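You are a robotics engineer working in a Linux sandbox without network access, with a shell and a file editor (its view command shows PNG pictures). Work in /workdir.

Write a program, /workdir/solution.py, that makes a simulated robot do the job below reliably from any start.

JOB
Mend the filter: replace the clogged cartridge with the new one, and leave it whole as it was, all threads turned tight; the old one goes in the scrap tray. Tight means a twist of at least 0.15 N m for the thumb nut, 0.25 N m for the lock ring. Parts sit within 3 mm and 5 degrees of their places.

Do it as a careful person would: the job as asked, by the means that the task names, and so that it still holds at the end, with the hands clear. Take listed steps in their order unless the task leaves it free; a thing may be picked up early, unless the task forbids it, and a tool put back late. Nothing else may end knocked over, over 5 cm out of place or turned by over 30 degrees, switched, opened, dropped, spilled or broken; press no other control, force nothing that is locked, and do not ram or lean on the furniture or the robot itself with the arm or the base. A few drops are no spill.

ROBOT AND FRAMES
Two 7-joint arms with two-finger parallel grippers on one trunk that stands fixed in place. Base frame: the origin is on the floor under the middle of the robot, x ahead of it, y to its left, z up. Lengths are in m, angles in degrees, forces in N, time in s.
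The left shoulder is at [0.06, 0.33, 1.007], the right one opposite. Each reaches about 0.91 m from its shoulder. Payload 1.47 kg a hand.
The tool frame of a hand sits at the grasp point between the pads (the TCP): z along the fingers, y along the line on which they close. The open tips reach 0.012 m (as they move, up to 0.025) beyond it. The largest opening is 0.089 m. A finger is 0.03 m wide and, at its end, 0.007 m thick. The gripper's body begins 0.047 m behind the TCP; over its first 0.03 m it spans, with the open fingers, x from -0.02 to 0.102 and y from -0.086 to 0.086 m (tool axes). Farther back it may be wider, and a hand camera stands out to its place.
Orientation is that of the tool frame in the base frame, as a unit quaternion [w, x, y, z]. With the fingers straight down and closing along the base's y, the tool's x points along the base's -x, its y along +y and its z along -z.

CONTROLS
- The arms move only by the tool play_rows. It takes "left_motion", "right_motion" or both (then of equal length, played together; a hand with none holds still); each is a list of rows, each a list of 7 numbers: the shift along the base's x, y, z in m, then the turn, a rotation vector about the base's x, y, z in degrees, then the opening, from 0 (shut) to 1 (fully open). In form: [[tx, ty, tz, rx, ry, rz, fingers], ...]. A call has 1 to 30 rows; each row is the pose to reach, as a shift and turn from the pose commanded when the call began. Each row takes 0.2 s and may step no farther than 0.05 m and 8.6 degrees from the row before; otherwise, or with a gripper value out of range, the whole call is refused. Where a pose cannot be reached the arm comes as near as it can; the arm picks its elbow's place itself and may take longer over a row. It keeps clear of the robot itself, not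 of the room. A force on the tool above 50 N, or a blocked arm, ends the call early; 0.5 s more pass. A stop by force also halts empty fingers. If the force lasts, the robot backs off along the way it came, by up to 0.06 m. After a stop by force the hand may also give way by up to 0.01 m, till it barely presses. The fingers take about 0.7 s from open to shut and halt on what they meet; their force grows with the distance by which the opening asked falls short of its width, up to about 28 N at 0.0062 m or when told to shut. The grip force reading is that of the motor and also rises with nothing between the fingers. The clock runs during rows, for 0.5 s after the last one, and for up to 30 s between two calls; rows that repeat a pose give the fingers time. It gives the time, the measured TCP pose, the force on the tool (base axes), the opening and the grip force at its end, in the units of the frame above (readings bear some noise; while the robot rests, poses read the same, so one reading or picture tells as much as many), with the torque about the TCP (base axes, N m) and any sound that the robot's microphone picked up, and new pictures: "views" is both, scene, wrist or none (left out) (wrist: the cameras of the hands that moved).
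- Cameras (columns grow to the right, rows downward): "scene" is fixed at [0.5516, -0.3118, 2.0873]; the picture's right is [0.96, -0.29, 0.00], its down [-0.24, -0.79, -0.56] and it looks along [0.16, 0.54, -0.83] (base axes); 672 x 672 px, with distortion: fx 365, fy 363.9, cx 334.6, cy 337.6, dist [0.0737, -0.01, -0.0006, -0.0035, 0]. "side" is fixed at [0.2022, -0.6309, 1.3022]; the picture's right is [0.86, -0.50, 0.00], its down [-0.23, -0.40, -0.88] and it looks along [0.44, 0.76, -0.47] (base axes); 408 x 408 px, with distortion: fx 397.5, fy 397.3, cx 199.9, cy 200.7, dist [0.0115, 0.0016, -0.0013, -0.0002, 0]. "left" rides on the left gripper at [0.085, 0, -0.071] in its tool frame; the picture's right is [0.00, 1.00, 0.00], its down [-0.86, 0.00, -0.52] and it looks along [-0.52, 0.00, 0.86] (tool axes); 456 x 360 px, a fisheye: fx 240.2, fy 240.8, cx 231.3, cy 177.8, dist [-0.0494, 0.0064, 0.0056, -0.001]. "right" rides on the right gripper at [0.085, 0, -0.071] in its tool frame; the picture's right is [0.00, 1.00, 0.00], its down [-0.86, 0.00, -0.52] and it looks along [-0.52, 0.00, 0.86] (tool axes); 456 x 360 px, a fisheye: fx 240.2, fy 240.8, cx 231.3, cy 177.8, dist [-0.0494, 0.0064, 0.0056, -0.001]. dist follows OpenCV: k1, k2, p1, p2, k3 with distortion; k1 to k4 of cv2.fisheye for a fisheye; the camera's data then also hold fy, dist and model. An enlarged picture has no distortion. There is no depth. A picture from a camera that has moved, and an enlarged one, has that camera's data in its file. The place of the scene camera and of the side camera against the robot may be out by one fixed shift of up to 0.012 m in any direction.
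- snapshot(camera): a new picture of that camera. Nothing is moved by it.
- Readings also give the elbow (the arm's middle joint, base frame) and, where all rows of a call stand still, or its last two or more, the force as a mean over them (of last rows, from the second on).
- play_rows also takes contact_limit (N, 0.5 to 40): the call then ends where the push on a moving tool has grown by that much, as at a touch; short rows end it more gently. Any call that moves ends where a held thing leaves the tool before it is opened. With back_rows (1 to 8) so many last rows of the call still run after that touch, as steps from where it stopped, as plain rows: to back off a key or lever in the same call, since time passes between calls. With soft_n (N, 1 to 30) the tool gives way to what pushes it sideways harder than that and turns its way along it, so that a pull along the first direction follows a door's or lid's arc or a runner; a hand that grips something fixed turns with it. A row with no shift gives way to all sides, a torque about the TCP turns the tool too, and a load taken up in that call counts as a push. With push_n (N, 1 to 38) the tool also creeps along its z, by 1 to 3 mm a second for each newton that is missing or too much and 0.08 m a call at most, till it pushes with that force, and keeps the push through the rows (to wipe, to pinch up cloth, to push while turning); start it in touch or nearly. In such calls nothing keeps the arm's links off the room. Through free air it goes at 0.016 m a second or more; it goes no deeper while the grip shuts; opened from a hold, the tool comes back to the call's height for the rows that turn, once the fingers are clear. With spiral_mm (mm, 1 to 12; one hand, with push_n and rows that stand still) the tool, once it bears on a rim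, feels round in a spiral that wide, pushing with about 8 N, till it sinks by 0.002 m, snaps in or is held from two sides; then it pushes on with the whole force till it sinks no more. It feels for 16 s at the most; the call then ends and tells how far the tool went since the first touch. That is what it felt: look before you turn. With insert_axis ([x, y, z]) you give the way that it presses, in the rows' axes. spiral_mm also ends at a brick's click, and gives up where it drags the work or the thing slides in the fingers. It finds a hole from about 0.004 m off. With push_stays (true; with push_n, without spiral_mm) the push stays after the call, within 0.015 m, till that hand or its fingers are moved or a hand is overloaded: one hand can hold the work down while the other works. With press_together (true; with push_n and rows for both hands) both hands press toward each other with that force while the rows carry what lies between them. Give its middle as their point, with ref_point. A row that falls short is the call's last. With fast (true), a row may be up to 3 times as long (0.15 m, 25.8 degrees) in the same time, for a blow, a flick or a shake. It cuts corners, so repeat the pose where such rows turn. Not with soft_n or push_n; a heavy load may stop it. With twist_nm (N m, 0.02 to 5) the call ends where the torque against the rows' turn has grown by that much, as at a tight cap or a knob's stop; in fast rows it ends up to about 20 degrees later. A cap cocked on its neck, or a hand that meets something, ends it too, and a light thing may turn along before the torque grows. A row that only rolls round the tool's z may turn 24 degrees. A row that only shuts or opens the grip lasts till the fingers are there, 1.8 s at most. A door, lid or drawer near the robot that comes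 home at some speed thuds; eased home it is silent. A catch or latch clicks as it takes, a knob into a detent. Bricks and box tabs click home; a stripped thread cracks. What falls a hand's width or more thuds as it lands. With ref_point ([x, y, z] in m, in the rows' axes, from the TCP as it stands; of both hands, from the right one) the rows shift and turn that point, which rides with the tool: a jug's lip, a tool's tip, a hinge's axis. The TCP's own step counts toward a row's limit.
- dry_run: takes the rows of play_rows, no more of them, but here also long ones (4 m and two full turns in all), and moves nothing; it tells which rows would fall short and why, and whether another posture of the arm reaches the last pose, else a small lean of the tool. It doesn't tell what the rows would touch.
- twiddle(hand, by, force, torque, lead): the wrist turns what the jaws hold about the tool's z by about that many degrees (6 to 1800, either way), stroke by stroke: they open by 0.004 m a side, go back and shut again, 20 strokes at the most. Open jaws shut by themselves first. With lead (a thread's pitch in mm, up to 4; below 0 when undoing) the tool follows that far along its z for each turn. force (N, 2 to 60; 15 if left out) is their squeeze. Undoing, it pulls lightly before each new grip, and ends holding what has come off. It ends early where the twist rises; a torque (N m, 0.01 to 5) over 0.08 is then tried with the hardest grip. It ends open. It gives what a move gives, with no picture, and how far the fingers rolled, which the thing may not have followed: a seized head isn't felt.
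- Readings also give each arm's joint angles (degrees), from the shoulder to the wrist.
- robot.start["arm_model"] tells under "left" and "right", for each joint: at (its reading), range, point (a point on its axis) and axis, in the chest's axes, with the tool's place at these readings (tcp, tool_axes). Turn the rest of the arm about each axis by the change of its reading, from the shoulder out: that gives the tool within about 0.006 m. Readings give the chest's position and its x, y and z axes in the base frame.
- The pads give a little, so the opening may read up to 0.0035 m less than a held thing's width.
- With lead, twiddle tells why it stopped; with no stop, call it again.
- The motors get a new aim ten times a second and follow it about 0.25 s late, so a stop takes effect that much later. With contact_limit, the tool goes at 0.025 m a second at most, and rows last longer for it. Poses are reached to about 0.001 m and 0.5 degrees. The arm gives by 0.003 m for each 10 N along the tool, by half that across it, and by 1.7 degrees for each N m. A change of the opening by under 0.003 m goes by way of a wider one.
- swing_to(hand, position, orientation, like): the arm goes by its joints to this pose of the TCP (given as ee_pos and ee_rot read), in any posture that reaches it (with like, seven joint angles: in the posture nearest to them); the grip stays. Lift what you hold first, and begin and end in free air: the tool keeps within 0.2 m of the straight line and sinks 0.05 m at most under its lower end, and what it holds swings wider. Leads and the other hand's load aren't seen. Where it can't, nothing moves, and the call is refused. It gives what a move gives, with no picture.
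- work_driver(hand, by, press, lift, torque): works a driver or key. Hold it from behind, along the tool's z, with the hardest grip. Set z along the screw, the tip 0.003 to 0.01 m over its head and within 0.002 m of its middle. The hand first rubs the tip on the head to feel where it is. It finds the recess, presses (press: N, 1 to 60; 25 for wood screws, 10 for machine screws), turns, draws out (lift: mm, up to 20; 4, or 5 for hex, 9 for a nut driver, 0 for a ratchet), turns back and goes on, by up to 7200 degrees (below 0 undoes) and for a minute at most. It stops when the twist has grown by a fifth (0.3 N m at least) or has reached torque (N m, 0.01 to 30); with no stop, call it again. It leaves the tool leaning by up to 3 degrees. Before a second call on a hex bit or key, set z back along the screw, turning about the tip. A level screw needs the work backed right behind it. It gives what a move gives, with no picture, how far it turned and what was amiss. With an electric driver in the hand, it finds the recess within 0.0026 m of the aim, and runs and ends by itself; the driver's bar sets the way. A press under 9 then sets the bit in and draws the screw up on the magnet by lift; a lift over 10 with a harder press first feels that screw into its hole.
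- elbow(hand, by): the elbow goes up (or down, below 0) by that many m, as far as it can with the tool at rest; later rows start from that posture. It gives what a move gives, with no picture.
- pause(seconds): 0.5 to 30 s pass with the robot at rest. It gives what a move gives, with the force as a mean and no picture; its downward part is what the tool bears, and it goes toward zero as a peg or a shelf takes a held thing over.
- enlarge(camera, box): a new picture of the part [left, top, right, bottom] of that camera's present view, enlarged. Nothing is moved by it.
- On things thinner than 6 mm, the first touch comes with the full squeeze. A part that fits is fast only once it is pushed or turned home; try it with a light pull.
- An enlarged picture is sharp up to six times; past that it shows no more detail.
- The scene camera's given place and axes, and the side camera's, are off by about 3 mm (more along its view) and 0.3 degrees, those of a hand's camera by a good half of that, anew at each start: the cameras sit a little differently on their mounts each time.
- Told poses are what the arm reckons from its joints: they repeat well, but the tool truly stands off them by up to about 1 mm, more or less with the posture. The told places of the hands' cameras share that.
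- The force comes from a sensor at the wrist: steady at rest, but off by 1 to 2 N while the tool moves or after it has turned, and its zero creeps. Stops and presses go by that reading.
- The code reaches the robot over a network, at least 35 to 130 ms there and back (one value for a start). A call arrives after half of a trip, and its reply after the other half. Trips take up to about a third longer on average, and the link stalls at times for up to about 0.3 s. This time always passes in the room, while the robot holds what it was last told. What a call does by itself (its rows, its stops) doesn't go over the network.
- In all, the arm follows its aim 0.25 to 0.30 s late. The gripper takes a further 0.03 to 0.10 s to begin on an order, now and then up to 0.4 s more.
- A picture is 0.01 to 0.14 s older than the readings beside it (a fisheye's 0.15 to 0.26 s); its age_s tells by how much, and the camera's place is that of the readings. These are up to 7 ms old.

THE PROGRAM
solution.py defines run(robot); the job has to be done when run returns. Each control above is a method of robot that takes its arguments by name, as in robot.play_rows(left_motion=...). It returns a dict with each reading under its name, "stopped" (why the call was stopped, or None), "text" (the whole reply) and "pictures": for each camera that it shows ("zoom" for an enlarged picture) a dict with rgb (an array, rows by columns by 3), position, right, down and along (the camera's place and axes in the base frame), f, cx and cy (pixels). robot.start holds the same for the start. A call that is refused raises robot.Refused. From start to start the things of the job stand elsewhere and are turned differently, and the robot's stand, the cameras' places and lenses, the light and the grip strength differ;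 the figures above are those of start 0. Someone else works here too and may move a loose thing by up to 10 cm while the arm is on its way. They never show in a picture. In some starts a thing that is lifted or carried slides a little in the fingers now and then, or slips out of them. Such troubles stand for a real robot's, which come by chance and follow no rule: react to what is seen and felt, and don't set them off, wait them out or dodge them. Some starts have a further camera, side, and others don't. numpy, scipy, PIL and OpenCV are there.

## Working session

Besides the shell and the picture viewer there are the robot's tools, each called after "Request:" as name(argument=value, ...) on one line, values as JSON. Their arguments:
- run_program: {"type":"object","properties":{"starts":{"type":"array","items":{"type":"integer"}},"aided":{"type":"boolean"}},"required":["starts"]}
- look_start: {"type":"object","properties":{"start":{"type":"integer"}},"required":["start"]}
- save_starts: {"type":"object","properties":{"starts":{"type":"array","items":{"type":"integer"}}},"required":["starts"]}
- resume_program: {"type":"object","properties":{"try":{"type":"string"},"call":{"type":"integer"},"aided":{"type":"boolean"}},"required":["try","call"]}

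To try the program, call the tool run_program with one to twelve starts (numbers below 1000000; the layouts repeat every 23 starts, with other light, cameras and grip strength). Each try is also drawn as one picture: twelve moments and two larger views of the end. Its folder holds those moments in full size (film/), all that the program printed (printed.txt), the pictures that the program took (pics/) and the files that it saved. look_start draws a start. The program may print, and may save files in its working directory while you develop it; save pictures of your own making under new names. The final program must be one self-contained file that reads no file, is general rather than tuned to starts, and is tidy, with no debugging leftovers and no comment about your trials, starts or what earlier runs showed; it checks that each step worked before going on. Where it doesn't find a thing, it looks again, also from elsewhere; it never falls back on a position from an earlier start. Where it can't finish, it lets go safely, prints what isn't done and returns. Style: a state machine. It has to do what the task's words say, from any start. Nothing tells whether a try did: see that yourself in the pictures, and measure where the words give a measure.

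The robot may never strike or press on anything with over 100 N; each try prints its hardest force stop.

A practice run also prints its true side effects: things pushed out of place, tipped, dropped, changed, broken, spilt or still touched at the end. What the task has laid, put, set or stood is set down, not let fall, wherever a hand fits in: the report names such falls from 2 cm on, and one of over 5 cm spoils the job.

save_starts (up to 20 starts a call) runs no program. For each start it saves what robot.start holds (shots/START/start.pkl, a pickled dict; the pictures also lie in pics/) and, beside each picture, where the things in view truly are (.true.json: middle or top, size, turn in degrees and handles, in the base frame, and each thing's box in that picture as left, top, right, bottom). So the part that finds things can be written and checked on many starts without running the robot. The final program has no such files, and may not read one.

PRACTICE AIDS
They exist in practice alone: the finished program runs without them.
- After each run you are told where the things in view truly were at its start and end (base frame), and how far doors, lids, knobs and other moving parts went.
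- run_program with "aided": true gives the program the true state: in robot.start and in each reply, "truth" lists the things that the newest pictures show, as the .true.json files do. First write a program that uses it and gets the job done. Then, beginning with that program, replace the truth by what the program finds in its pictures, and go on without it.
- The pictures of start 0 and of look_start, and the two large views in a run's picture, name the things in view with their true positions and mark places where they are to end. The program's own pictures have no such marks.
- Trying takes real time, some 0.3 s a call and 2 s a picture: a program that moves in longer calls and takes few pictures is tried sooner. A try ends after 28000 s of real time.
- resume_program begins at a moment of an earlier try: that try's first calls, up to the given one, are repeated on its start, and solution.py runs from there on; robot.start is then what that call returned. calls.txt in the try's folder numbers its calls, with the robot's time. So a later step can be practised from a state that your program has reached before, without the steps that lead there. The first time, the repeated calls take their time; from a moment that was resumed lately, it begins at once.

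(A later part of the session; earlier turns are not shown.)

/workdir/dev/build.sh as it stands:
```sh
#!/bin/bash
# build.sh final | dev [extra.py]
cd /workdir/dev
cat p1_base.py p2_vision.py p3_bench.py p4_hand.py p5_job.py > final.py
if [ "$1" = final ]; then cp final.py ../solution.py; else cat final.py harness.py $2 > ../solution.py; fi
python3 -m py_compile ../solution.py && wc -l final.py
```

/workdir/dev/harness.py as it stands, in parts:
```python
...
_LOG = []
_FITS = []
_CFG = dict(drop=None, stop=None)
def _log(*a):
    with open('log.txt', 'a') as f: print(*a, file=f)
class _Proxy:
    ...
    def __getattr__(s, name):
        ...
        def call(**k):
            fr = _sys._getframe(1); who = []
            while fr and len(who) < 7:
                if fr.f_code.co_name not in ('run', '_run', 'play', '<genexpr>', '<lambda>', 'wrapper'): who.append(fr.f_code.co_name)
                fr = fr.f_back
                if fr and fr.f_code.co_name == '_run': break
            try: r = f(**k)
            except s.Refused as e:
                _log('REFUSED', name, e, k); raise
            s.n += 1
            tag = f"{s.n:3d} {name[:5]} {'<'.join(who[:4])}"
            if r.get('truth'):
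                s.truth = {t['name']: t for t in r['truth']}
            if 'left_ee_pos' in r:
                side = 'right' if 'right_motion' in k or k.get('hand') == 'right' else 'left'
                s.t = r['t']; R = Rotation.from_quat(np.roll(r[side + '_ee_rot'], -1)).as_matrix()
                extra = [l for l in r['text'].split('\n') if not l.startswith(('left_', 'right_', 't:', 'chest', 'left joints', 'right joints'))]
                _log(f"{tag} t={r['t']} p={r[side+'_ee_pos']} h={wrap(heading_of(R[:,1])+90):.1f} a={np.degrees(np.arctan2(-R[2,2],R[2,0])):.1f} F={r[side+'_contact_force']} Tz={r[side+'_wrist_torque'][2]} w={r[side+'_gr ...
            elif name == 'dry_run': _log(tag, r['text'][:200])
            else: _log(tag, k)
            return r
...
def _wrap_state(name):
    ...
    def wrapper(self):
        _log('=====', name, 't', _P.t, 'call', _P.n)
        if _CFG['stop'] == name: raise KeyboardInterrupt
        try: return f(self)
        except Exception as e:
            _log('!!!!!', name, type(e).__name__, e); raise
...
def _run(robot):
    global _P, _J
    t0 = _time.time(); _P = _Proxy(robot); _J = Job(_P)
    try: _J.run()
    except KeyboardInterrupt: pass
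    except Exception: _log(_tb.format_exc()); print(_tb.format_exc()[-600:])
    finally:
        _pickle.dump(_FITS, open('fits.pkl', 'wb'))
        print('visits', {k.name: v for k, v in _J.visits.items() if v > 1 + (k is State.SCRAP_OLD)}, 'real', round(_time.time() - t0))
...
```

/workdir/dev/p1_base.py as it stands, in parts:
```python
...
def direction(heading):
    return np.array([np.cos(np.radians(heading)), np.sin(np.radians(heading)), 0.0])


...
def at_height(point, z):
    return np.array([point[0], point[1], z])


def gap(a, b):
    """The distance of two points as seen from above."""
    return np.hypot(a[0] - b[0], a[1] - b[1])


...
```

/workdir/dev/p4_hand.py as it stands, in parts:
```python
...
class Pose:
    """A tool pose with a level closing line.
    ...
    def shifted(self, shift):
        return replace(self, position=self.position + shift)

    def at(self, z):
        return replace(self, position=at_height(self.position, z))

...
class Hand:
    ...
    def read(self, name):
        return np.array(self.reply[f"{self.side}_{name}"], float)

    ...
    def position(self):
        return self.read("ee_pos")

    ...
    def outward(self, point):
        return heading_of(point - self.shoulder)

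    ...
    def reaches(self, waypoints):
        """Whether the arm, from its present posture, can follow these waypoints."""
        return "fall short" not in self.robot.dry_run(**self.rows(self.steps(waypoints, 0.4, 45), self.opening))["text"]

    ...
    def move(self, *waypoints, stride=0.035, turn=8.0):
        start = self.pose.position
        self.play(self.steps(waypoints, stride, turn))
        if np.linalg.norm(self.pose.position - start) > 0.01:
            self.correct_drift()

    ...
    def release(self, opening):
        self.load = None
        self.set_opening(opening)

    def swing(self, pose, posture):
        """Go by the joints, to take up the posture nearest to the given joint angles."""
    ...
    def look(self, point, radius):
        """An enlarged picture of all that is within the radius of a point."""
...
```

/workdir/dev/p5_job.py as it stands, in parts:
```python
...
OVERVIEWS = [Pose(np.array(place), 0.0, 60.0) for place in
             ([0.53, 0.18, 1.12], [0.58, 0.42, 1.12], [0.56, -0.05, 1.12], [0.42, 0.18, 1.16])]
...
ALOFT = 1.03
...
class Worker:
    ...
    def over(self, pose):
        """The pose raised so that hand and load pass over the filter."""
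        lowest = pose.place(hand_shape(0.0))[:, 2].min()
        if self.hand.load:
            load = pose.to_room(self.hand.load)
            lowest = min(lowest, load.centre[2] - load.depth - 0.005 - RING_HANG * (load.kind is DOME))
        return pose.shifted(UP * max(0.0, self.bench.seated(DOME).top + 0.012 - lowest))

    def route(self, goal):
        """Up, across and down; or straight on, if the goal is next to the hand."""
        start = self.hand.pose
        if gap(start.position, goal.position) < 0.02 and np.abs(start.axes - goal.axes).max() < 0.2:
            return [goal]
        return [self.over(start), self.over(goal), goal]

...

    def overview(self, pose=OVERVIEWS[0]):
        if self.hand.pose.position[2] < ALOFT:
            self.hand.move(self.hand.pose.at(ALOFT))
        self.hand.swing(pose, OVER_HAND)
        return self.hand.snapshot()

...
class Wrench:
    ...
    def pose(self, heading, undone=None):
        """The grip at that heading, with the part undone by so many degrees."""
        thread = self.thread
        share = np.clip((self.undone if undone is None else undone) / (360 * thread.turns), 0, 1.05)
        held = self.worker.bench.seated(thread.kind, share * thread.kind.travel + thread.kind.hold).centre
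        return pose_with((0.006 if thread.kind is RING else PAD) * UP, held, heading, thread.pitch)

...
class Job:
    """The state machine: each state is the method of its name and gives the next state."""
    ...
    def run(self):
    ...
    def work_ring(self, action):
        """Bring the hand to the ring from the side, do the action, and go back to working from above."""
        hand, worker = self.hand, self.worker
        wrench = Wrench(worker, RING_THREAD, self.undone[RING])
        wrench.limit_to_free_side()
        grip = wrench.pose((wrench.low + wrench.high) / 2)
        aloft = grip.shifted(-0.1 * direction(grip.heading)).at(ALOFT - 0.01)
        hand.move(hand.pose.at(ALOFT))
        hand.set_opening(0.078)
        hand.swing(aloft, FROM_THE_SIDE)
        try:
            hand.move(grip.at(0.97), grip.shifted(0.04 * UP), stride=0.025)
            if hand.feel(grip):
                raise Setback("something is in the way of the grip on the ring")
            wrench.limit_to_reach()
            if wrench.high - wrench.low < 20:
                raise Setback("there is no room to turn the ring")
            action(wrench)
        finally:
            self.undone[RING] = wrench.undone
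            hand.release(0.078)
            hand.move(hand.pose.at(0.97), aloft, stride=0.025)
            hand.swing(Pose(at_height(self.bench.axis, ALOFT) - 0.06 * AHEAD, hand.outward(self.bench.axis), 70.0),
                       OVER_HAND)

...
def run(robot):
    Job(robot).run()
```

Request:
run_program(starts=[22,0,21,3,13], aided=true)

```text
start 22: the program ran to its end; ended at 699 s after 374 calls; force stops 0; side effects: none; picture: runs/015_start22/film.png
truly, at the start (base frame, m): filter head middle [0.629, 0.237, 0.829], turned -68.0 degrees; new cartridge middle [0.666, 0.435, 0.785], turned -76.0 degrees; end disc middle [0.629, 0.237, 0.893], turned -68.0 degrees; filter dome middle [0.629, 0.237, 0.866], turned -68.0 degrees; thumb nut middle [0.629, 0.237, 0.904], turned -68.0 degrees; lock ring middle [0.629, 0.237, 0.81], turned -68.0 degrees; clogged cartridge middle [0.629, 0.237, 0.852], turned -68.0 degrees; filter scrap top [0.644, -0.106, 0.753], turned -90.0 degrees; scrap tray middle [0.644, -0.106, 0.764], turned -90.0 degrees
truly, at the end (base frame, m): filter head middle [0.628, 0.237, 0.829], turned -69.0 degrees; new cartridge middle [0.629, 0.237, 0.852], turned -96.0 degrees; end disc middle [0.629, 0.237, 0.893], turned -129.0 degrees; filter dome middle [0.629, 0.237, 0.866], turned -69.0 degrees; thumb nut middle [0.628, 0.237, 0.904], turned -5.0 degrees; lock ring middle [0.628, 0.237, 0.81], turned -9.0 degrees; clogged cartridge middle [0.645, -0.107, 0.789], turned -81.0 degrees; filter scrap top [0.643, -0.106, 0.753], turned -90.0 degrees; filter board middle [0.645, 0.134, 0.744], turned -90.0 degrees
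FIT_NUT: the thumb nut slipped out
The filter is mended.
visits {'FIT_NUT': 2} real 1882

start 0: the program ran to its end; ended at 744 s after 398 calls; force stops 0; side effects: none; picture: runs/015_start0/film.png
truly, at the start (base frame, m): filter head middle [0.687, 0.11, 0.829], turned -45.0 degrees; new cartridge middle [0.727, 0.393, 0.756], turned 175.0 degrees; end disc middle [0.687, 0.11, 0.893], turned -45.0 degrees; filter dome middle [0.687, 0.11, 0.866], turned -45.0 degrees; thumb nut middle [0.687, 0.11, 0.904], turned -45.0 degrees; lock ring middle [0.687, 0.11, 0.81], turned -45.0 degrees; clogged cartridge middle [0.687, 0.11, 0.852], turned -45.0 degrees; filter scrap top [0.65, -0.213, 0.753], turned -96.0 degrees
truly, at the end (base frame, m): filter head middle [0.689, 0.109, 0.829], turned -45.0 degrees; new cartridge middle [0.689, 0.109, 0.852], turned -2.0 degrees; end disc middle [0.688, 0.11, 0.893], turned -49.0 degrees; filter dome middle [0.689, 0.108, 0.866], turned -46.0 degrees; thumb nut middle [0.689, 0.109, 0.904], turned 76.0 degrees; lock ring middle [0.689, 0.109, 0.81], turned 17.0 degrees; clogged cartridge middle [0.651, -0.215, 0.789], turned -54.0 degrees; filter scrap top [0.651, -0.214, 0.753], turned -96.0 degrees; filter board middle [0.678, 0.024, 0.744], turned -96.0 degrees
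The filter is mended.
visits {'FIT_NEW': 3} real 1900

start 21: the program ran to its end; ended at 718 s after 398 calls; force stops 0; side effects: none; picture: runs/015_start21/film.png
truly, at the start (base frame, m): filter head middle [0.719, 0.28, 0.829], turned -130.0 degrees; new cartridge middle [0.824, 0.408, 0.785], turned -100.0 degrees; end disc middle [0.719, 0.28, 0.893], turned -130.0 degrees; filter dome middle [0.719, 0.28, 0.866], turned -130.0 degrees; thumb nut middle [0.719, 0.28, 0.904], turned -130.0 degrees; lock ring middle [0.719, 0.28, 0.81], turned -130.0 degrees; clogged cartridge middle [0.719, 0.28, 0.852], turned -130.0 degrees; filter scrap top [0.671, 0.095, 0.753], turned 70.0 degrees
truly, at the end (base frame, m): filter head middle [0.72, 0.281, 0.829], turned -130.0 degrees; new cartridge middle [0.72, 0.281, 0.852], turned -111.0 degrees; end disc middle [0.72, 0.282, 0.893], turned -151.0 degrees; filter dome middle [0.72, 0.281, 0.866], turned -131.0 degrees; thumb nut middle [0.72, 0.281, 0.904], turned 93.0 degrees; lock ring middle [0.72, 0.281, 0.81], turned -87.0 degrees; clogged cartridge middle [0.672, 0.094, 0.789], turned -142.0 degrees; filter scrap top [0.671, 0.094, 0.753], turned 70.0 degrees; scrap tray middle [0.671, 0.094, 0.764], turned 70.0 degrees; filter board middle [0.714, 0.167, 0.744], turned -94.0 degrees
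The filter is mended.
visits {'FIT_DISC': 2} real 1944

start 3: the program ran to its end; ended at 582 s after 330 calls; force stops 0; side effects: none; picture: runs/015_start3/film.png
truly, at the start (base frame, m): filter head middle [0.723, 0.149, 0.829], turned -51.0 degrees; new cartridge middle [0.668, 0.277, 0.785], turned -175.0 degrees; end disc middle [0.723, 0.149, 0.893], turned -51.0 degrees; filter dome middle [0.723, 0.149, 0.866], turned -51.0 degrees; thumb nut middle [0.723, 0.149, 0.904], turned -51.0 degrees; lock ring middle [0.723, 0.149, 0.81], turned -51.0 degrees; clogged cartridge middle [0.723, 0.149, 0.852], turned -51.0 degrees; filter scrap top [0.707, -0.202, 0.753], turned -88.0 degrees
truly, at the end (base frame, m): filter head middle [0.722, 0.15, 0.829], turned -51.0 degrees; new cartridge middle [0.722, 0.15, 0.852], turned 174.0 degrees; end disc middle [0.722, 0.151, 0.893], turned 83.0 degrees; filter dome middle [0.722, 0.151, 0.866], turned -51.0 degrees; thumb nut middle [0.722, 0.15, 0.904], turned 67.0 degrees; lock ring middle [0.722, 0.15, 0.815], turned 1.0 degrees; clogged cartridge middle [0.707, -0.202, 0.789], turned -60.0 degrees; filter scrap top [0.707, -0.202, 0.753], turned -88.0 degrees; filter board middle [0.698, 0.038, 0.744], turned -88.0 degrees; filter leaflet middle [0.982, 0.058, 0.873], turned -88.0 degrees; scrap tray middle [0.707, -0.202, 0.764], turned -88.0 degrees
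TIGHTEN_RING: the left arm did not get there
TIGHTEN_RING: the left arm did not get there
TIGHTEN_RING: the left arm did not get there
TIGHTEN_RING: the left arm did not get there
TIGHTEN_RING: the left arm did not get there
TIGHTEN_RING: the left arm did not get there
TIGHTEN_RING: the left arm did not get there
TIGHTEN_RING: the left arm did not get there
TIGHTEN_RING: the left arm did not get there
TIGHTEN_RING: the left arm did not get there
Not done: TIGHTEN_RING, CHECK
visits {'TIGHTEN_RING': 10} real 1536

start 13: the program ran to its end; ended at 680 s after 361 calls; force stops 0; side effects: none; picture: runs/015_start13/film.png
truly, at the start (base frame, m): filter head middle [0.674, 0.117, 0.829], turned -75.0 degrees; new cartridge middle [0.804, 0.17, 0.785], turned 9.0 degrees; end disc middle [0.674, 0.117, 0.893], turned -75.0 degrees; filter dome middle [0.674, 0.117, 0.866], turned -75.0 degrees; thumb nut middle [0.674, 0.117, 0.904], turned -75.0 degrees; lock ring middle [0.674, 0.117, 0.81], turned -75.0 degrees; clogged cartridge middle [0.674, 0.117, 0.852], turned -75.0 degrees; filter scrap top [0.666, -0.2, 0.753], turned -94.0 degrees
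truly, at the end (base frame, m): filter head middle [0.675, 0.119, 0.829], turned -75.0 degrees; new cartridge middle [0.676, 0.119, 0.852], turned 16.0 degrees; end disc middle [0.675, 0.119, 0.893], turned -77.0 degrees; filter dome middle [0.675, 0.12, 0.866], turned -75.0 degrees; thumb nut middle [0.675, 0.119, 0.904], turned 31.0 degrees; lock ring middle [0.675, 0.119, 0.81], turned -13.0 degrees; clogged cartridge middle [0.668, -0.199, 0.789], turned -82.0 degrees; filter scrap top [0.666, -0.199, 0.753], turned -94.0 degrees; filter board middle [0.685, 0.04, 0.744], turned -94.0 degrees
The filter is mended.
visits {} real 1870
```

```bash
cd /workdir; cat > dev/brief.sh <<'E'
#!/bin/bash
# brief.sh RUN from to : compact log lines
sed -n "$2,$3p" /workdir/runs/$1/log.txt | sed 's/every row is in reach.*/OK/; s/play_ //; s/; the commanded pose.*//; s/(left hand): the force on the tool changed.*/TOUCH/; s/(left hand): the torque grew.*/TWIST/; s/{.camera.*//; s/, /,/g' | { if [ "$4" = q ]; then cat; else sed 's/ q=\[[^]]*\]//'; fi; } | cut -c1-${W:-170}
E
chmod +x dev/brief.sh
for s in 22 0 21 13; do echo "start $s"; for st in nut ring; do grep "snug<tighten<\(tighten_nut\|work_ring\)\|swivel<tighten<" runs/015_start$s/log.txt | grep "tighten_$st" | sed 's/.* h=\([-0-9.]*\).*Tz=\([-0-9.]*\).*/\1:\2/' | tr '\n' ' '; echo; done;  grep 'snug<tighten<work_ring' runs/015_start$s/log.txt | sed 's/.* h=\([-0-9.]*\).*Tz=\([-0-9.]*\).*/\1:\2/' | tr '\n' ' '; echo; grep -h 'MOUNT\|MISFIT' runs/015_start$s/log.txt | tr -s ' ' | tr '\n' ';'; echo; done; grep -n '=====\|!!!!' runs/015_start3/log.txt | sed -n '13,18p'
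```

```text
start 22
-144.3:0.03 -144.5:0.02 -144.4:-0.01 -144.3:-0.03 -144.5:-0.02 -144.5:-0.02 -144.4:0.02 -144.3:0.01 -16.8:-0.16 -17.8:0.17 -20.0:0.2 -21.7:0.21 -23.7:0.24 -25.8:0.28 -27.8:0.31 -29.7:0.36 
-28.9:0.07 -28.7:0.1 -28.8:0.07 -29.0:0.08 -28.8:0.08 -29.1:0.12 -29.0:0.06 -29.0:0.12 -29.0:0.14 37.5:-0.21 
36.6:0.32 34.8:0.41 33.0:0.42 31.0:0.57 
 MISFIT dome 0.5; MOUNT [ 1.218 -0.2347 0.7901] [-0.0258 0.03 0.0693] axis [0.6289 0.2371 0. ] res []; MISFIT new cartridge 0.3; MISFIT end disc 0.3; MISFIT thumb nut 0.3; MISFIT dome -0.5; MISFIT dome -0.2;
start 0
-154.8:0.04 -154.3:-0.01 -154.3:-0.01 -154.6:0.02 -154.5:-0.02 -154.5:-0.02 -154.6:-0.02 -154.3:-0.02 -24.6:-0.14 -25.8:0.09 -27.8:0.13 -29.8:0.13 -31.7:0.22 -33.8:0.26 -35.4:0.27 -37.6:0.32 -39.4:0.38 
-39.6:0.08 -39.4:0.03 -39.4:0.03 -39.3:0.11 -39.2:0.0 -39.3:0.06 -39.0:0.0 -39.3:0.02 -38.7:-0.14 39.9:-0.27 
-40.5:0.25 -41.8:0.35 39.1:0.4 37.3:0.48 35.2:0.44 33.1:0.37 31.2:0.3 29.6:0.74 
 MISFIT dome -0.8; MOUNT [ 1.7478 -0.3182 -4.0197] [ 0.0225 -0.0779 -0.0953] axis [0.6872 0.1102 0. ] res []; MISFIT new cartridge 0.9; MISFIT end disc 0.8; MISFIT thumb nut 0.9; MISFIT dome 0.0; MISFIT dome 0.0;
start 21
-139.5:0.01 -139.1:0.01 -139.4:0.01 -139.1:0.01 -139.1:0.01 -139.4:0.02 -139.5:0.01 -139.3:0.01 -8.9:-0.13 -9.9:0.13 -11.9:0.13 -13.9:0.21 -16.2:0.22 -17.9:0.25 -19.9:0.3 -21.7:0.36 
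-23.9:0.12 -24.2:0.08 -24.1:0.05 -24.0:0.13 -24.4:0.07 -24.3:0.04 -24.0:0.1 -24.3:0.12 -24.0:0.03 -23.9:0.05 -24.4:0.05 -24.1:0.2 28.8:-0.15 
28.1:0.39 26.1:0.3 24.2:0.46 22.4:0.57 
 MISFIT dome -0.1; MOUNT [-0.3517 -1.0777 -1.3946] [ 0.0641 -0.0523 -0.0518] axis [0.7189 0.2792 0. ] res []; MISFIT new cartridge 0.7; MISFIT end disc 0.7; MISFIT thumb nut 0.8; MISFIT dome 0.0; MISFIT dome -0.1;
start 13
-154.0:0.02 -153.8:0.04 -153.9:-0.01 -154.1:-0.01 -153.8:-0.01 -154.1:-0.01 -154.0:-0.01 -153.9:-0.01 -23.4:-0.14 -24.7:0.14 -26.7:0.17 -28.6:0.23 -30.6:0.19 -32.5:0.23 -34.6:0.25 -36.6:0.31 -38.5:0.33 
-38.8:-0.09 -38.8:-0.02 -38.8:-0.04 -38.8:-0.01 -38.6:-0.08 -38.8:0.03 -38.9:-0.11 -38.8:-0.06 -39.2:-0.02 32.0:-0.27 
31.1:0.34 29.4:0.44 27.4:0.34 25.3:0.34 23.8:0.57 
 MISFIT dome -0.5; MOUNT [-0.301 -0.6204 -0.8337] [-0.0425 -0.0279 0.2363] axis [0.6744 0.1183 0. ] res []; MISFIT new cartridge 1.0; MISFIT end disc 0.9; MISFIT thumb nut 0.8; MISFIT dome 0.1; MISFIT dome 0.3;
281:===== tighten_nut t 423.1 call 234
336:===== fit_dome t 524.3 call 287
364:===== tighten_ring t 561.2 call 309
366:!!!!! tighten_ring Setback the left arm did not get there
369:===== tighten_ring t 564.5 call 312
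371:!!!!! tighten_ring Setback the left arm did not get there
```

View /workdir/runs/015_start0/film.png

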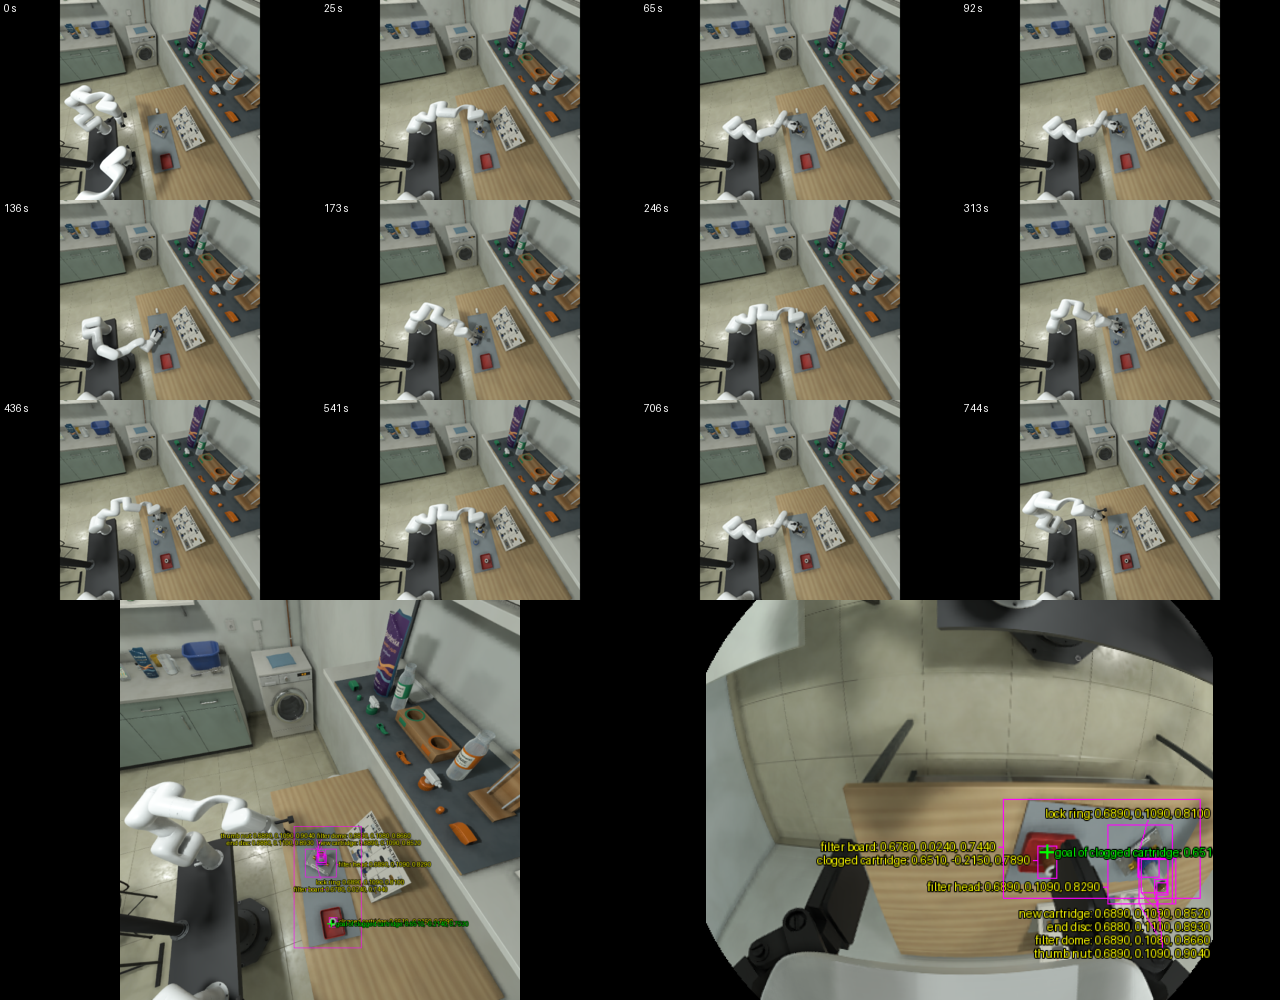

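```bash
cd /workdir; for s in 22 0 21 3 13; do echo "== $s"; grep 'FIT#\|=====' runs/015_start$s/log.txt | sed -n '/undo_ring/,$p' | sed 's/ *FIT#\([0-9]*\) \(.*\) c=.*tilt=\([0-9]*\).*score=\([.0-9]*\).*err=\[\(.*\)\].*/#\1 \2 t\3 s\4 [\5]/; s/===== \([a-z_]*\).*/\n\1:/; s/clogged cartridge/old/; s/new cartridge/new/; s/thumb //; s/end //; s/lock //; s/rod.s //; s/ t0//; s/ 8[01]\.[0-9]*\]/]/' | tr -s ' ' | tr '\n' ' ' | fold -w 4000; echo; done
```

```text
== 22
 undo_ring:  park_dome: #10 tip s0.97 [-0.5 0. ] #11 ring s0.57 [0.3 1.1 1. ]  undo_nut: #12 tip s0.97 [-0.2 0.1]  park_nut: #13 nut s0.79 [ 0.1 -0.6 0.5]  park_disc: #14 tip s0.97 [-0.4 0. ] #15 disc s0.61 [0.6 0. 0.5]  scrap_old: #16 tip s0.89 [-0.4 0.3] #17 old s0.62 [-0.3 0. 0.5]  scrap_old:  fit_new: #18 new s0.69 [-0.8 -0.1 0.5] #19 new s0.54 [0. 0.2 0.9] #20 tip s0.87 [-0.6 0.5] #21 new s0.49 [-0.3 0.6 0.8]  fit_disc: #22 disc s0.61 [0.5 0.1 0.5] #23 disc s0.59 [ 0.2 0.5 -0.1] #24 tip s0.89 [-0.6 0.5] #25 disc s0.63 [-0.4 0.4 -0.2]  fit_nut: #26 nut s0.76 [ 0. -0.1 0.5] #27 nut s0.65 [0.7 0.4 0.5]  fit_nut: #28 nut s0.77 [-1.5 -1.2 0.5] #29 nut s0.76 [-0.4 -0.6 0.5] #30 nut s0.65 [ 0.2 -0.4 0.6] #31 tip s0.76 [-0.1 0.6] #32 nut s0.67 [0.5 0.2 0.3]  tighten_nut:  fit_dome: #33 ring s0.56 [-0.5 1. 1. ] #34 ring s0.52 [0.5 0.7 0.5] #35 tip s0.94 [-0.7 0.3] #36 ring s0.55 [-0.5 -0.3 -0.1]  tighten_ring:  check: 
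== 0
 undo_ring:  park_dome: #15 tip s0.96 [ 0.1 -0.2] #16 ring s0.55 [ 0. -1. -0.3]  undo_nut: #17 tip s0.96 [ 0.3 -0.2]  park_nut: #18 nut s0.75 [-0.2 -0.8 -0.8]  park_disc: #19 tip s0.97 [ 0.3 -0.7] #20 disc s0.67 [ 0.3 -1.2 -0.8]  scrap_old: #21 tip s0.91 [ 0.5 -0.9] #22 old s0.63 [ 0.5 -0.7 -0.8]  scrap_old:  fit_new: #23 new t86 s0.43 [-4.3 -0.9 2.3] #24 new t92 s0.64 [-1.1 1.1 -0.2]  fit_new: #25 new t91 s0.73 [-0.7 -0.6 -0.5] #26 new s0.79 [-0.3 -1. -0.8]  fit_new: #27 new s0.68 [-0.2 -0.8 -0.8] #28 new s0.53 [-0.2 -0.3 -0.6] #29 tip s0.90 [ 0.4 -0.8] #30 new s0.54 [ 0.8 -0.3 -0.9]  fit_disc: #31 disc s0.70 [ 0.5 -1.2 -0.8] #32 disc s0.60 [ 0.5 -1.4 -0.8] #33 tip s0.92 [ 0.5 -0.5] #34 disc s0.59 [ 1.2 -0.5 -1.1]  fit_nut: #35 nut s0.76 [-0.2 -0.8 -0.8] #36 nut s0.68 [ 0.6 -0.6 -0.3] #37 tip s0.73 [ 0.7 -0.5] #38 nut s0.69 [ 0.8 -0.6 -0.5]  tighten_nut:  fit_dome: #39 ring s0.56 [-0.7 -0.5 -0.3] #40 ring s0.55 [-0.4 -0.1 -0.8] #41 tip s0.94 [-0.3 -1. ] #42 ring s0.50 [ 0.3 -0.2 -1.5]  tighten_ring:  check: 
== 21
 undo_ring:  park_dome: #10 tip s0.96 [-0.8 -0.6] #11 ring s0.57 [ 0.2 -1. 0.4]  undo_nut: #12 tip s0.97 [-0.4 -0.3]  park_nut: #13 nut s0.73 [ 0.3 -1.2 -0.1]  park_disc: #14 tip s0.97 [-0.7 -0.9] #15 disc s0.69 [ 0.2 -0.9 -0.1]  scrap_old: #16 tip s0.91 [-0.7 -0.8] #17 old s0.67 [ 0.5 -1.3 -0.1]  scrap_old:  fit_new: #18 new s0.72 [-0.6 -0.9 -0.1] #19 new s0.53 [-0.5 -0.4 -0.2] #20 tip s0.90 [-0.7 -1. ] #21 new s0.54 [-0.6 -0.3 -0.3]  fit_disc: #22 disc s0.70 [ 0.2 -0.7 -0.1] #23 disc s0.59 [-0.7 0.4 -1. ] #24 tip s0.93 [-0.9 -0.8] #25 disc s0.60 [-0.1 -1.4 -1. ] #26 disc s0.66 [-0. 0. -0.1]  fit_disc: #27 disc s0.65 [ 0.6 -0.7 -0.1] #28 disc s0.58 [-0.2 0.2 -0.1] #29 tip s0.92 [-0.6 -0.7] #30 disc s0.59 [-0.4 -0.9 -0.1]  fit_nut: #31 nut s0.74 [ 0. -0.8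 -0.1] #32 nut s0.67 [-0.1 -0.8 -0.1] #33 tip s0.76 [-0.7 -1.1] #34 nut s0.67 [-0.6 -0.6 -0.3]  tighten_nut:  fit_dome: #35 ring s0.58 [-0.5 -0.4 0.4] #36 ring s0.54 [-0.2 -0.1 0.3] #37 tip s0.96 [-0.4 -0.3] #38 ring s0.53 [-1.1 -0.4 -0.8]  tighten_ring:  check: 
== 3
 undo_ring:  park_dome: #10 tip s0.95 [-1. 0.6] #11 ring s0.61 [-0.6 0.5 0.3]  undo_nut: #12 tip s0.93 [-1.6 0.7]  park_nut: #13 nut s0.77 [ 0.3 0.1 -0.2]  park_disc: #14 tip s0.95 [-1.2 0. ] #15 disc s0.66 [-0.2 -0.5 -0.2]  scrap_old: #16 tip s0.94 [-0.5 0.3] #17 old s0.60 [-0.3 0.5 -0.2]  scrap_old:  fit_new: #18 new s0.65 [-1.5 0.1 -0.2] #19 new s0.51 [-0.6 0.2 -0.1] #20 tip s0.95 [-0.8 -0.1] #21 new s0.52 [-0.7 0.5 0.2]  fit_disc: #22 disc s0.66 [-1.2 -0.3 -0.2] #23 disc s0.59 [-1. -0.4 -0.2] #24 tip s0.95 [-1.2 -0. ] #25 disc s0.58 [-1. -0.5 0. ]  fit_nut: #26 nut s0.78 [-0.7 0.2 -0.2] #27 nut s0.75 [-0.3 -0.3 0.2] #28 tip s0.68 [-1.1 0.1] #29 nut s0.74 [-0.5 0.1 -0.3]  tighten_nut:  fit_dome: #30 ring s0.59 [-0.7 1.1 0.3] #31 ring s0.57 [0. 0.6 0.7] #32 tip s0.91 [-0.8 0.5] #33 ring s0.53 [-0.3 0.4 -0.7]  tighten_ring:  tighten_ring:  tighten_ring:  tighten_ring:  tighten_ring:  tighten_ring:  tighten_ring:  tighten_ring:  tighten_ring:  tighten_ring: 
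== 13
 undo_ring:  park_dome: #10 tip s0.95 [-0.3 1.2] #11 ring s0.58 [-0.1 1.5 -0. ]  undo_nut: #12 tip s0.93 [-0.5 1.6]  park_nut: #13 nut s0.68 [-0.1 0.1 -0.5]  park_disc: #14 tip s0.95 [-0.9 0.7] #15 disc s0.66 [-0. 1.2 -0.5]  scrap_old: #16 tip s0.88 [-0.5 0.9] #17 old s0.62 [ 0.2 1.2 -0.5]  scrap_old:  fit_new: #18 new s0.69 [-0.1 1.3 -0.5] #19 new s0.55 [0.5 0.8 0.3] #20 tip s0.92 [-0.2 1.1] #21 new s0.51 [0.5 1.1 0.3]  fit_disc: #22 disc s0.64 [-0. 1.2 -0.5] #23 disc s0.64 [-0.7 0.7 -0.7] #24 tip s0.89 [-0.4 1.1] #25 disc s0.64 [-0.3 1.1 -0.8]  fit_nut: #26 nut s0.75 [-0.4 0.2 -0.5] #27 nut s0.67 [-0.1 0.7 -0.1] #28 tip s0.72 [-0.4 0.2] #29 nut s0.67 [0. 0.7 0.1]  tighten_nut:  fit_dome: #30 ring s0.59 [-0.7 1. -0. ] #31 ring s0.54 [-0.5 0.6 -0.3] #32 tip s0.93 [-0.5 0.9] #33 ring s0.52 [-0.6 1.6 -1.2]  tighten_ring:  check: 
```

```bash
cd /workdir; n=$(grep -n '!!!!!' runs/015_start22/log.txt | cut -d: -f1); dev/brief.sh 015_start22 $((n-5)) $((n+9)); echo; n=$(grep -n '===== fit_disc' runs/015_start21/log.txt | head -1| cut -d: -f1); dev/brief.sh 015_start21 $((n+13)) $((n+19)); echo; n=$(grep -n '===== tighten_ring' runs/015_start13/log.txt | cut -d: -f1); W=200 dev/brief.sh 015_start13 $n $((n+70)) q | grep -v 'set_open\|dry' | sed 's/swivel<\|<work_ring.*ring//g' | cut -c5-
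```

```text
219 set_opening<take<pick<thread_on t=403.8 p=[0.56,0.3795,0.777] h=5.8 a=89.8 F=[-0.1,-0.1,0.4] Tz=0.01 w=0.0231
220 enlar look<thread_on<put_on<fit_nut 
      FIT#27 thumb nut c=[0.5607 0.3794 0.7555] tilt=0 hd=0 score=0.65 moved=0.7 true=[0.56,0.379,0.755] tilt 0 err=[0.7 0.4 0.5] 0.1s
221 feel<lift<thread_on<put_on t=405.5 p=[0.5601,0.3804,0.7921] h=6.0 a=89.8 F=[-0.1,-0.2,-0.4] Tz=-0.01 w=0.0231
222 move<lift<thread_on<put_on t=407.7 p=[0.5597,0.3797,0.9675] h=5.8 a=89.8 F=[0.1,0.3,-0.1] Tz=0.0 w=0.0 heard: thud
!!!!! fit_nut Setback the thumb nut slipped out
223 set_opening<release<recover t=408.9 p=[0.5597,0.3797,0.9674] h=5.8 a=89.8 F=[0.1,0.0,-0.1] Tz=0.0 w=0.0399
224 move<recover t=409.8 p=[0.5597,0.3797,0.9674] h=5.8 a=89.8 F=[0.0,0.0,-0.1] Tz=0.0 w=0.0399
===== fit_nut t 409.8 call 224
225 move<overview<search<pick t=411.0 p=[0.5604,0.3793,1.0302] h=5.8 a=89.7 F=[0.0,0.2,-0.2] Tz=-0.01 w=0.0399
226 swing swing<overview<search<pick t=412.4 p=[0.53,0.1801,1.1196] h=0.3 a=60.1 F=[0.0,0.3,0.0] Tz=-0.04 w=0.0399
227 snaps snapshot<overview<search<pick 
228 enlar look<search<pick<thread_on 
      FIT#28 thumb nut c=[0.5605 0.3788 0.7555] tilt=0 hd=0 score=0.77 moved=6.4 true=[0.562,0.38,0.755] tilt 0 err=[-1.5 -1.2  0.5] 0.7s
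229 dry_r reaches<choose<pick<thread_on OK

207 move<thread_on<put_on<fit_disc t=378.0 p=[0.6927,0.2849,0.9655] h=-4.1 a=90.2 F=[-0.5,0.6,0.2] Tz=0.0 w=0.0332
208 enlar look<thread_on<put_on<fit_disc 
      FIT#24 rod's tip c=[0.7211 0.2822 0.9099] tilt=0 hd=0 score=0.93 moved=0.2 true=[0.722,0.283,0.829] tilt 0 err=[-0.9 -0.8 80.9] 0.1s
      FIT#25 end disc c=[0.6929 0.2836 0.944 ] tilt=0 hd=0 score=0.60 moved=1.3 true=[0.693,0.285,0.945] tilt 1 err=[-0.1 -1.4 -1. ] 0.1s
209 move<thread_on<put_on<fit_disc t=379.3 p=[0.7206,0.2835,0.9654] h=-4.1 a=89.9 F=[-0.6,0.6,0.5] Tz=0.0 w=0.0332
210 feel<thread_on<put_on<fit_disc t=381.7 p=[0.7211,0.2836,0.9265] h=-4.1 a=89.9 F=[-0.1,0.1,0.0] Tz=0.0 w=0.0332
211 feel<thread_on<put_on<fit_disc t=383.4 p=[0.7213,0.2832,0.921] h=-4.1 a=89.9 F=[0.1,-0.1,-0.7] Tz=0.0 w=0.0332 stopped in row 6 TOUCH

= tighten_ring t 552.0 call 299
move t=553.2 p=[0.6753,0.1203,1.0298] h=-18.6 a=89.9 F=[-0.2,0.3,0.3] Tz=-0.01 w=0.0 q=[16,41,6,48,-4,91,2]
swing swing t=557.6 p=[0.5694,0.1177,1.0203] h=1.3 a=10.1 F=[0.4,2.0,-0.6] Tz=-0.32 w=0.0776 q=[113,68,-94,148,-8,-32,74]
move t=560.6 p=[0.6699,0.12,0.8621] h=1.4 a=10.1 F=[0.7,1.9,-0.7] Tz=-0.3 w=0.0776 q=[88,91,-73,126,11,-37,83]
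feel t=563.3 p=[0.6694,0.1197,0.8225] h=1.3 a=10.1 F=[0.2,0.0,-0.2] Tz=0.0 w=0.0776 q=[89,98,-71,124,15,-36,86]
regrip<tighten<work_ring t=565.6 p=[0.6712,0.1162,0.8225] h=41.0 a=10.1 F=[0.1,-0.6,-0.3] Tz=0.07 w=0.0776 q=[93,102,-79,99,18,33,91]
tighten t=570.8 p=[0.671,0.1227,0.8223] h=-38.8 a=10.1 F=[2.1,-0.2,2.7] Tz=-0.09 w=0.0584 q=[57,103,-77,105,6,-88,81]
regrip<tighten<work_ring t=575.0 p=[0.6705,0.1153,0.8219] h=41.1 a=10.2 F=[0.0,0.3,0.1] Tz=-0.04 w=0.0776 q=[94,105,-81,98,25,34,87]
tighten t=579.9 p=[0.6709,0.1231,0.8212] h=-38.8 a=10.1 F=[-0.6,1.0,3.9] Tz=-0.02 w=0.058 q=[56,102,-76,105,6,-88,80]
regrip<tighten<work_ring t=584.1 p=[0.6714,0.1158,0.8216] h=41.0 a=9.7 F=[0.0,-0.2,0.0] Tz=0.02 w=0.0784 q=[94,105,-80,98,23,34,88]
tighten t=589.1 p=[0.6709,0.1226,0.8212] h=-38.8 a=10.0 F=[1.8,0.0,2.4] Tz=-0.04 w=0.0588 q=[56,103,-76,105,6,-88,81]
regrip<tighten<work_ring t=593.5 p=[0.6712,0.1159,0.8208] h=41.1 a=9.8 F=[-0.1,0.0,-0.2] Tz=-0.02 w=0.0776 q=[94,106,-81,98,24,34,87]
tighten t=598.5 p=[0.6708,0.1228,0.8201] h=-38.8 a=9.7 F=[2.1,-0.5,2.8] Tz=-0.01 w=0.0575 q=[56,102,-76,104,6,-88,80]
regrip<tighten<work_ring t=602.7 p=[0.671,0.1156,0.8201] h=41.0 a=9.9 F=[-0.2,0.0,0.0] Tz=-0.02 w=0.078 q=[94,105,-80,98,23,34,88]
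tighten t=607.8 p=[0.6706,0.1229,0.8197] h=-38.6 a=10.0 F=[-0.8,0.4,0.7] Tz=-0.08 w=0.0588 q=[56,103,-76,105,6,-88,80]
regrip<tighten<work_ring t=612.0 p=[0.6706,0.1156,0.8198] h=41.1 a=10.2 F=[0.3,0.1,-0.2] Tz=0.01 w=0.078 q=[94,105,-80,98,24,34,87]
tighten t=617.0 p=[0.6707,0.1229,0.8194] h=-38.8 a=10.2 F=[-1.0,0.3,1.0] Tz=0.03 w=0.0575 q=[56,102,-76,104,6,-88,80]
regrip<tighten<work_ring t=621.4 p=[0.6712,0.1163,0.8187] h=40.8 a=9.8 F=[-0.2,-0.2,-0.1] Tz=0.01 w=0.078 q=[94,105,-80,99,23,33,88]
tighten t=626.3 p=[0.6709,0.1226,0.8182] h=-38.9 a=10.1 F=[-1.3,-0.2,1.5] Tz=-0.11 w=0.0588 q=[56,102,-76,104,6,-88,80]
regrip<tighten<work_ring t=630.5 p=[0.671,0.1155,0.8191] h=41.3 a=9.9 F=[-0.1,0.4,-0.1] Tz=-0.06 w=0.0776 q=[94,104,-80,98,23,34,88]
tighten t=635.5 p=[0.6707,0.1228,0.8176] h=-38.8 a=10.1 F=[-1.4,0.0,1.0] Tz=-0.06 w=0.058 q=[56,101,-74,104,5,-88,78]
regrip<tighten<work_ring t=639.7 p=[0.6709,0.1148,0.8175] h=41.2 a=9.8 F=[-0.3,0.3,0.1] Tz=-0.05 w=0.0784 q=[94,105,-80,98,24,34,88]
tighten t=646.7 p=[0.6712,0.1221,0.817] h=-39.2 a=10.1 F=[3.7,-0.6,1.4] Tz=-0.02 w=0.0584 q=[56,102,-75,104,6,-88,79]
regrip<tighten<work_ring t=651.9 p=[0.6709,0.116,0.8179] h=41.0 a=10.0 F=[0.0,0.1,0.0] Tz=-0.01 w=0.0776 q=[94,106,-80,98,25,34,87]
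tighten t=655.0 p=[0.6703,0.1163,0.8168] h=32.0 a=10.0 F=[-1.2,0.3,0.0] Tz=-0.27 w=0.0584 q=[96,103,-77,107,23,18,87] stopped in row 5 TWIST
snug<tighten<work_ring t=656.2 p=[0.6703,0.1164,0.8168] h=31.1 a=9.8 F=[0.7,-1.3,0.3] Tz=0.34 w=0.0584 q=[96,103,-76,108,23,16,87]
snug<tighten<work_ring t=657.4 p=[0.6702,0.1165,0.8168] h=29.4 a=10.0 F=[0.8,-2.1,0.1] Tz=0.44 w=0.0584 q=[97,103,-76,110,23,14,86]
snug<tighten<work_ring t=658.7 p=[0.6705,0.1169,0.8168] h=27.4 a=10.0 F=[2.4,-2.1,0.3] Tz=0.34 w=0.0584 q=[97,102,-75,111,23,10,85]
snug<tighten<work_ring t=659.9 p=[0.6704,0.1171,0.8169] h=25.3 a=10.1 F=[0.8,-1.8,0.2] Tz=0.34 w=0.058 q=[97,102,-74,112,24,6,85]
snug<tighten<work_ring t=661.1 p=[0.6706,0.1173,0.817] h=23.8 a=10.1 F=[1.4,-2.0,0.2] Tz=0.57 w=0.058 q=[96,102,-74,114,24,3,84]
move t=665.5 p=[0.5697,0.118,1.0202] h=1.8 a=9.9 F=[-0.1,0.2,0.7] Tz=-0.03 w=0.0784 q=[114,60,-88,148,9,-32,56]
swing swing t=668.5 p=[0.6158,0.1199,1.0299] h=-18.8 a=69.9 F=[-0.4,-0.8,1.5] Tz=0.06 w=0.0784 q=[22,8,-1,104,-1,48,3]
= check t 668.5 call 353
move<misfit<_mis<check t=670.7 p=[0.6757,0.1197,0.9664] h=-18.8 a=90.1 F=[-0.7,-1.7,1.2] Tz=0.02 w=0.0784 q=[20,39,-1,62,1,79,0]
feel<misfit<_mis<check t=673.7 p=[0.6754,0.12,0.9521] h=-18.8 a=90.1 F=[-0.1,0.2,0.0] Tz=0.0 w=0.0 q=[20,38,-1,65,1,77,0]
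feel<misfit<_mis<check t=675.2 p=[0.6754,0.12,0.9463] h=-18.8 a=90.1 F=[0.0,-0.3,0.5] Tz=0.0 w=0.0 q=[20,39,-1,66,1,76,0] stopped in row 5 TOUCH
move<misfit<_mis<check t=676.2 p=[0.6751,0.1203,0.9661] h=-18.8 a=90.1 F=[0.3,-0.3,0.0] Tz=0.0 w=0.0 q=[20,38,-1,63,1,79,0]
  MISFIT dome 0.3
move<overview<check t=677.4 p=[0.6758,0.1196,1.0304] h=-18.8 a=90.0 F=[-0.4,-0.1,0.1] Tz=-0.01 w=0.0 q=[19,42,-1,47,1,92,0]
swing swing<overview<check t=679.7 p=[0.5298,0.1798,1.1202] h=-0.1 a=59.9 F=[0.3,0.9,-0.1] Tz=-0.08 w=0.0 q=[30,-18,-7,121,-17,50,30]
snaps snapshot<overview<check 
```

```bash
cd /workdir; python3 - <<'E'
def sub(f, old, new, n=1):
    s=open(f).read(); assert s.count(old)>=1, (f, old); open(f,'w').write(s.replace(old,new) if n==0 else s.replace(old,new,n))
f='dev/p5_job.py'
sub(f,'''    def overview(self, pose=OVERVIEWS[0]):
        if self.hand.pose.position[2] < ALOFT:
            self.hand.move(self.hand.pose.at(ALOFT))
        self.hand.swing''','''    def withdraw(self):
        """Bring the hand up and back, to where it is free to swing."""
        hand = self.hand
        if hand.pose.position[2] < ALOFT:
            clear = self.over(hand.pose)
            back = max(0.0, gap(clear.position, hand.shoulder) - 0.5) * direction(hand.outward(clear.position))
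            hand.move(clear, clear.shifted(-back).at(ALOFT))

    def overview(self, pose=OVERVIEWS[0]):
        self.withdraw()
        self.hand.swing''')
sub(f,'        hand.move(hand.pose.at(ALOFT))\n','        worker.withdraw()\n')
f='dev/harness.py'
sub(f,'''            try: r = f(**k)
''','''            if name == 'play_rows' and _J.hand.load and 'left_motion' in k and not {'swivel', 'set_opening', 'comes_free'} & set(who):
                key = (_CFG.get('state'), who[0], who[1]); _COUNT[key] += 1
                for d in _CFG['drop'] or []:
                    if d[:3] == key and d[3] == _COUNT[key]:
                        rows = k['left_motion']; j = max(1, int(d[4] * len(rows))); rows = [list(x) for x in rows[:j + 2]]
                        for x in rows[j - 1:]: x[6] = min(1, (_J.hand.width + 0.012) / 0.089)
                        _log('      INJECTED DROP', d); print('injected', d)
                        f(left_motion=rows); f(left_motion=[[0] * 6 + [0]]); s.n += 2
                        r = dict(f(left_motion=[[0] * 6 + [0]] * 5)); r['stopped'] = 'the held thing left the tool'; s.n += 1
                        return r
            try: r = f(**k)
''')
sub(f,"_FITS = []\n","_FITS = []\n_COUNT = Counter()\n")
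sub(f,"        if _CFG['stop'] == name","        _CFG['state'] = name\n        if _CFG['stop'] == name")
sub(f,"    try: _J.run()\n","    if _CFG.get('setup'): _CFG['setup'](robot)\n    try: _J.run()\n")
E
cat > dev/x1.py <<'E'
import random as _random
def _setup(robot):
    rnd = _random.Random(str(robot.start['left_ee_pos']) + str(robot.start['pictures']['left']['rgb'].sum()))
    _CFG['drop'] = [('park_dome', 'move', 'lift', 1, rnd.uniform(.45, .9))] if rnd.random() < .2 else [('park_dome', 'move', 'set_down', 1, rnd.uniform(.1, .8))]
_CFG['setup'] = _setup
_rec = Job.recover
def _recover(self):
    if _CFG['state'] != 'park_dome': return _rec(self)
    hand, w = self.hand, self.worker
    hand.release(0.08); D = []
    def keep(tag, pic): D.append(dict(tag=tag, data=pic.data, tool=pic.tool_axes, mount=hand.mount.copy(), truth=dict(_P.truth)))
    keep('over', w.overview()); T = dict(_P.truth)
    print({k: {a: b for a, b in T[k].items() if a in ('centre', 'tilt', 'yaw')} for k in ('filter dome', 'lock ring') if k in T})
    try:
        for name, r in (('filter dome', .105), ('lock ring', .06)):
            if name in T: keep('zoom ' + name, hand.look(np.array(T[name]['centre']), r))
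        for name, r in (('filter dome', .075), ('lock ring', .06)):
            if name in T:
                c = np.array(T[name]['centre'])
                for sw, pitch in ((0, 70), (60, 90), (-60, 120)):
                    p = Pose(at_height(c, max(c[2] + .08, .86 if gap(c, self.bench.axis) > .15 else .97)), hand.outward(c) + sw, pitch)
                    if hand.reaches(w.route(p)):
                        hand.move(*w.route(p)); keep('near ' + name, hand.look(c, r))
    finally:
        _pickle.dump(dict(D=D, bench={k: v for k, v in vars(self.bench).items() if k in ('level', 'tone', 'axis', 'heading')}), open('drop.pkl', 'wb'))
    raise KeyboardInterrupt
Job.recover = _recover
E
dev/build.sh dev x1.py
```

```text
1469 final.py
```

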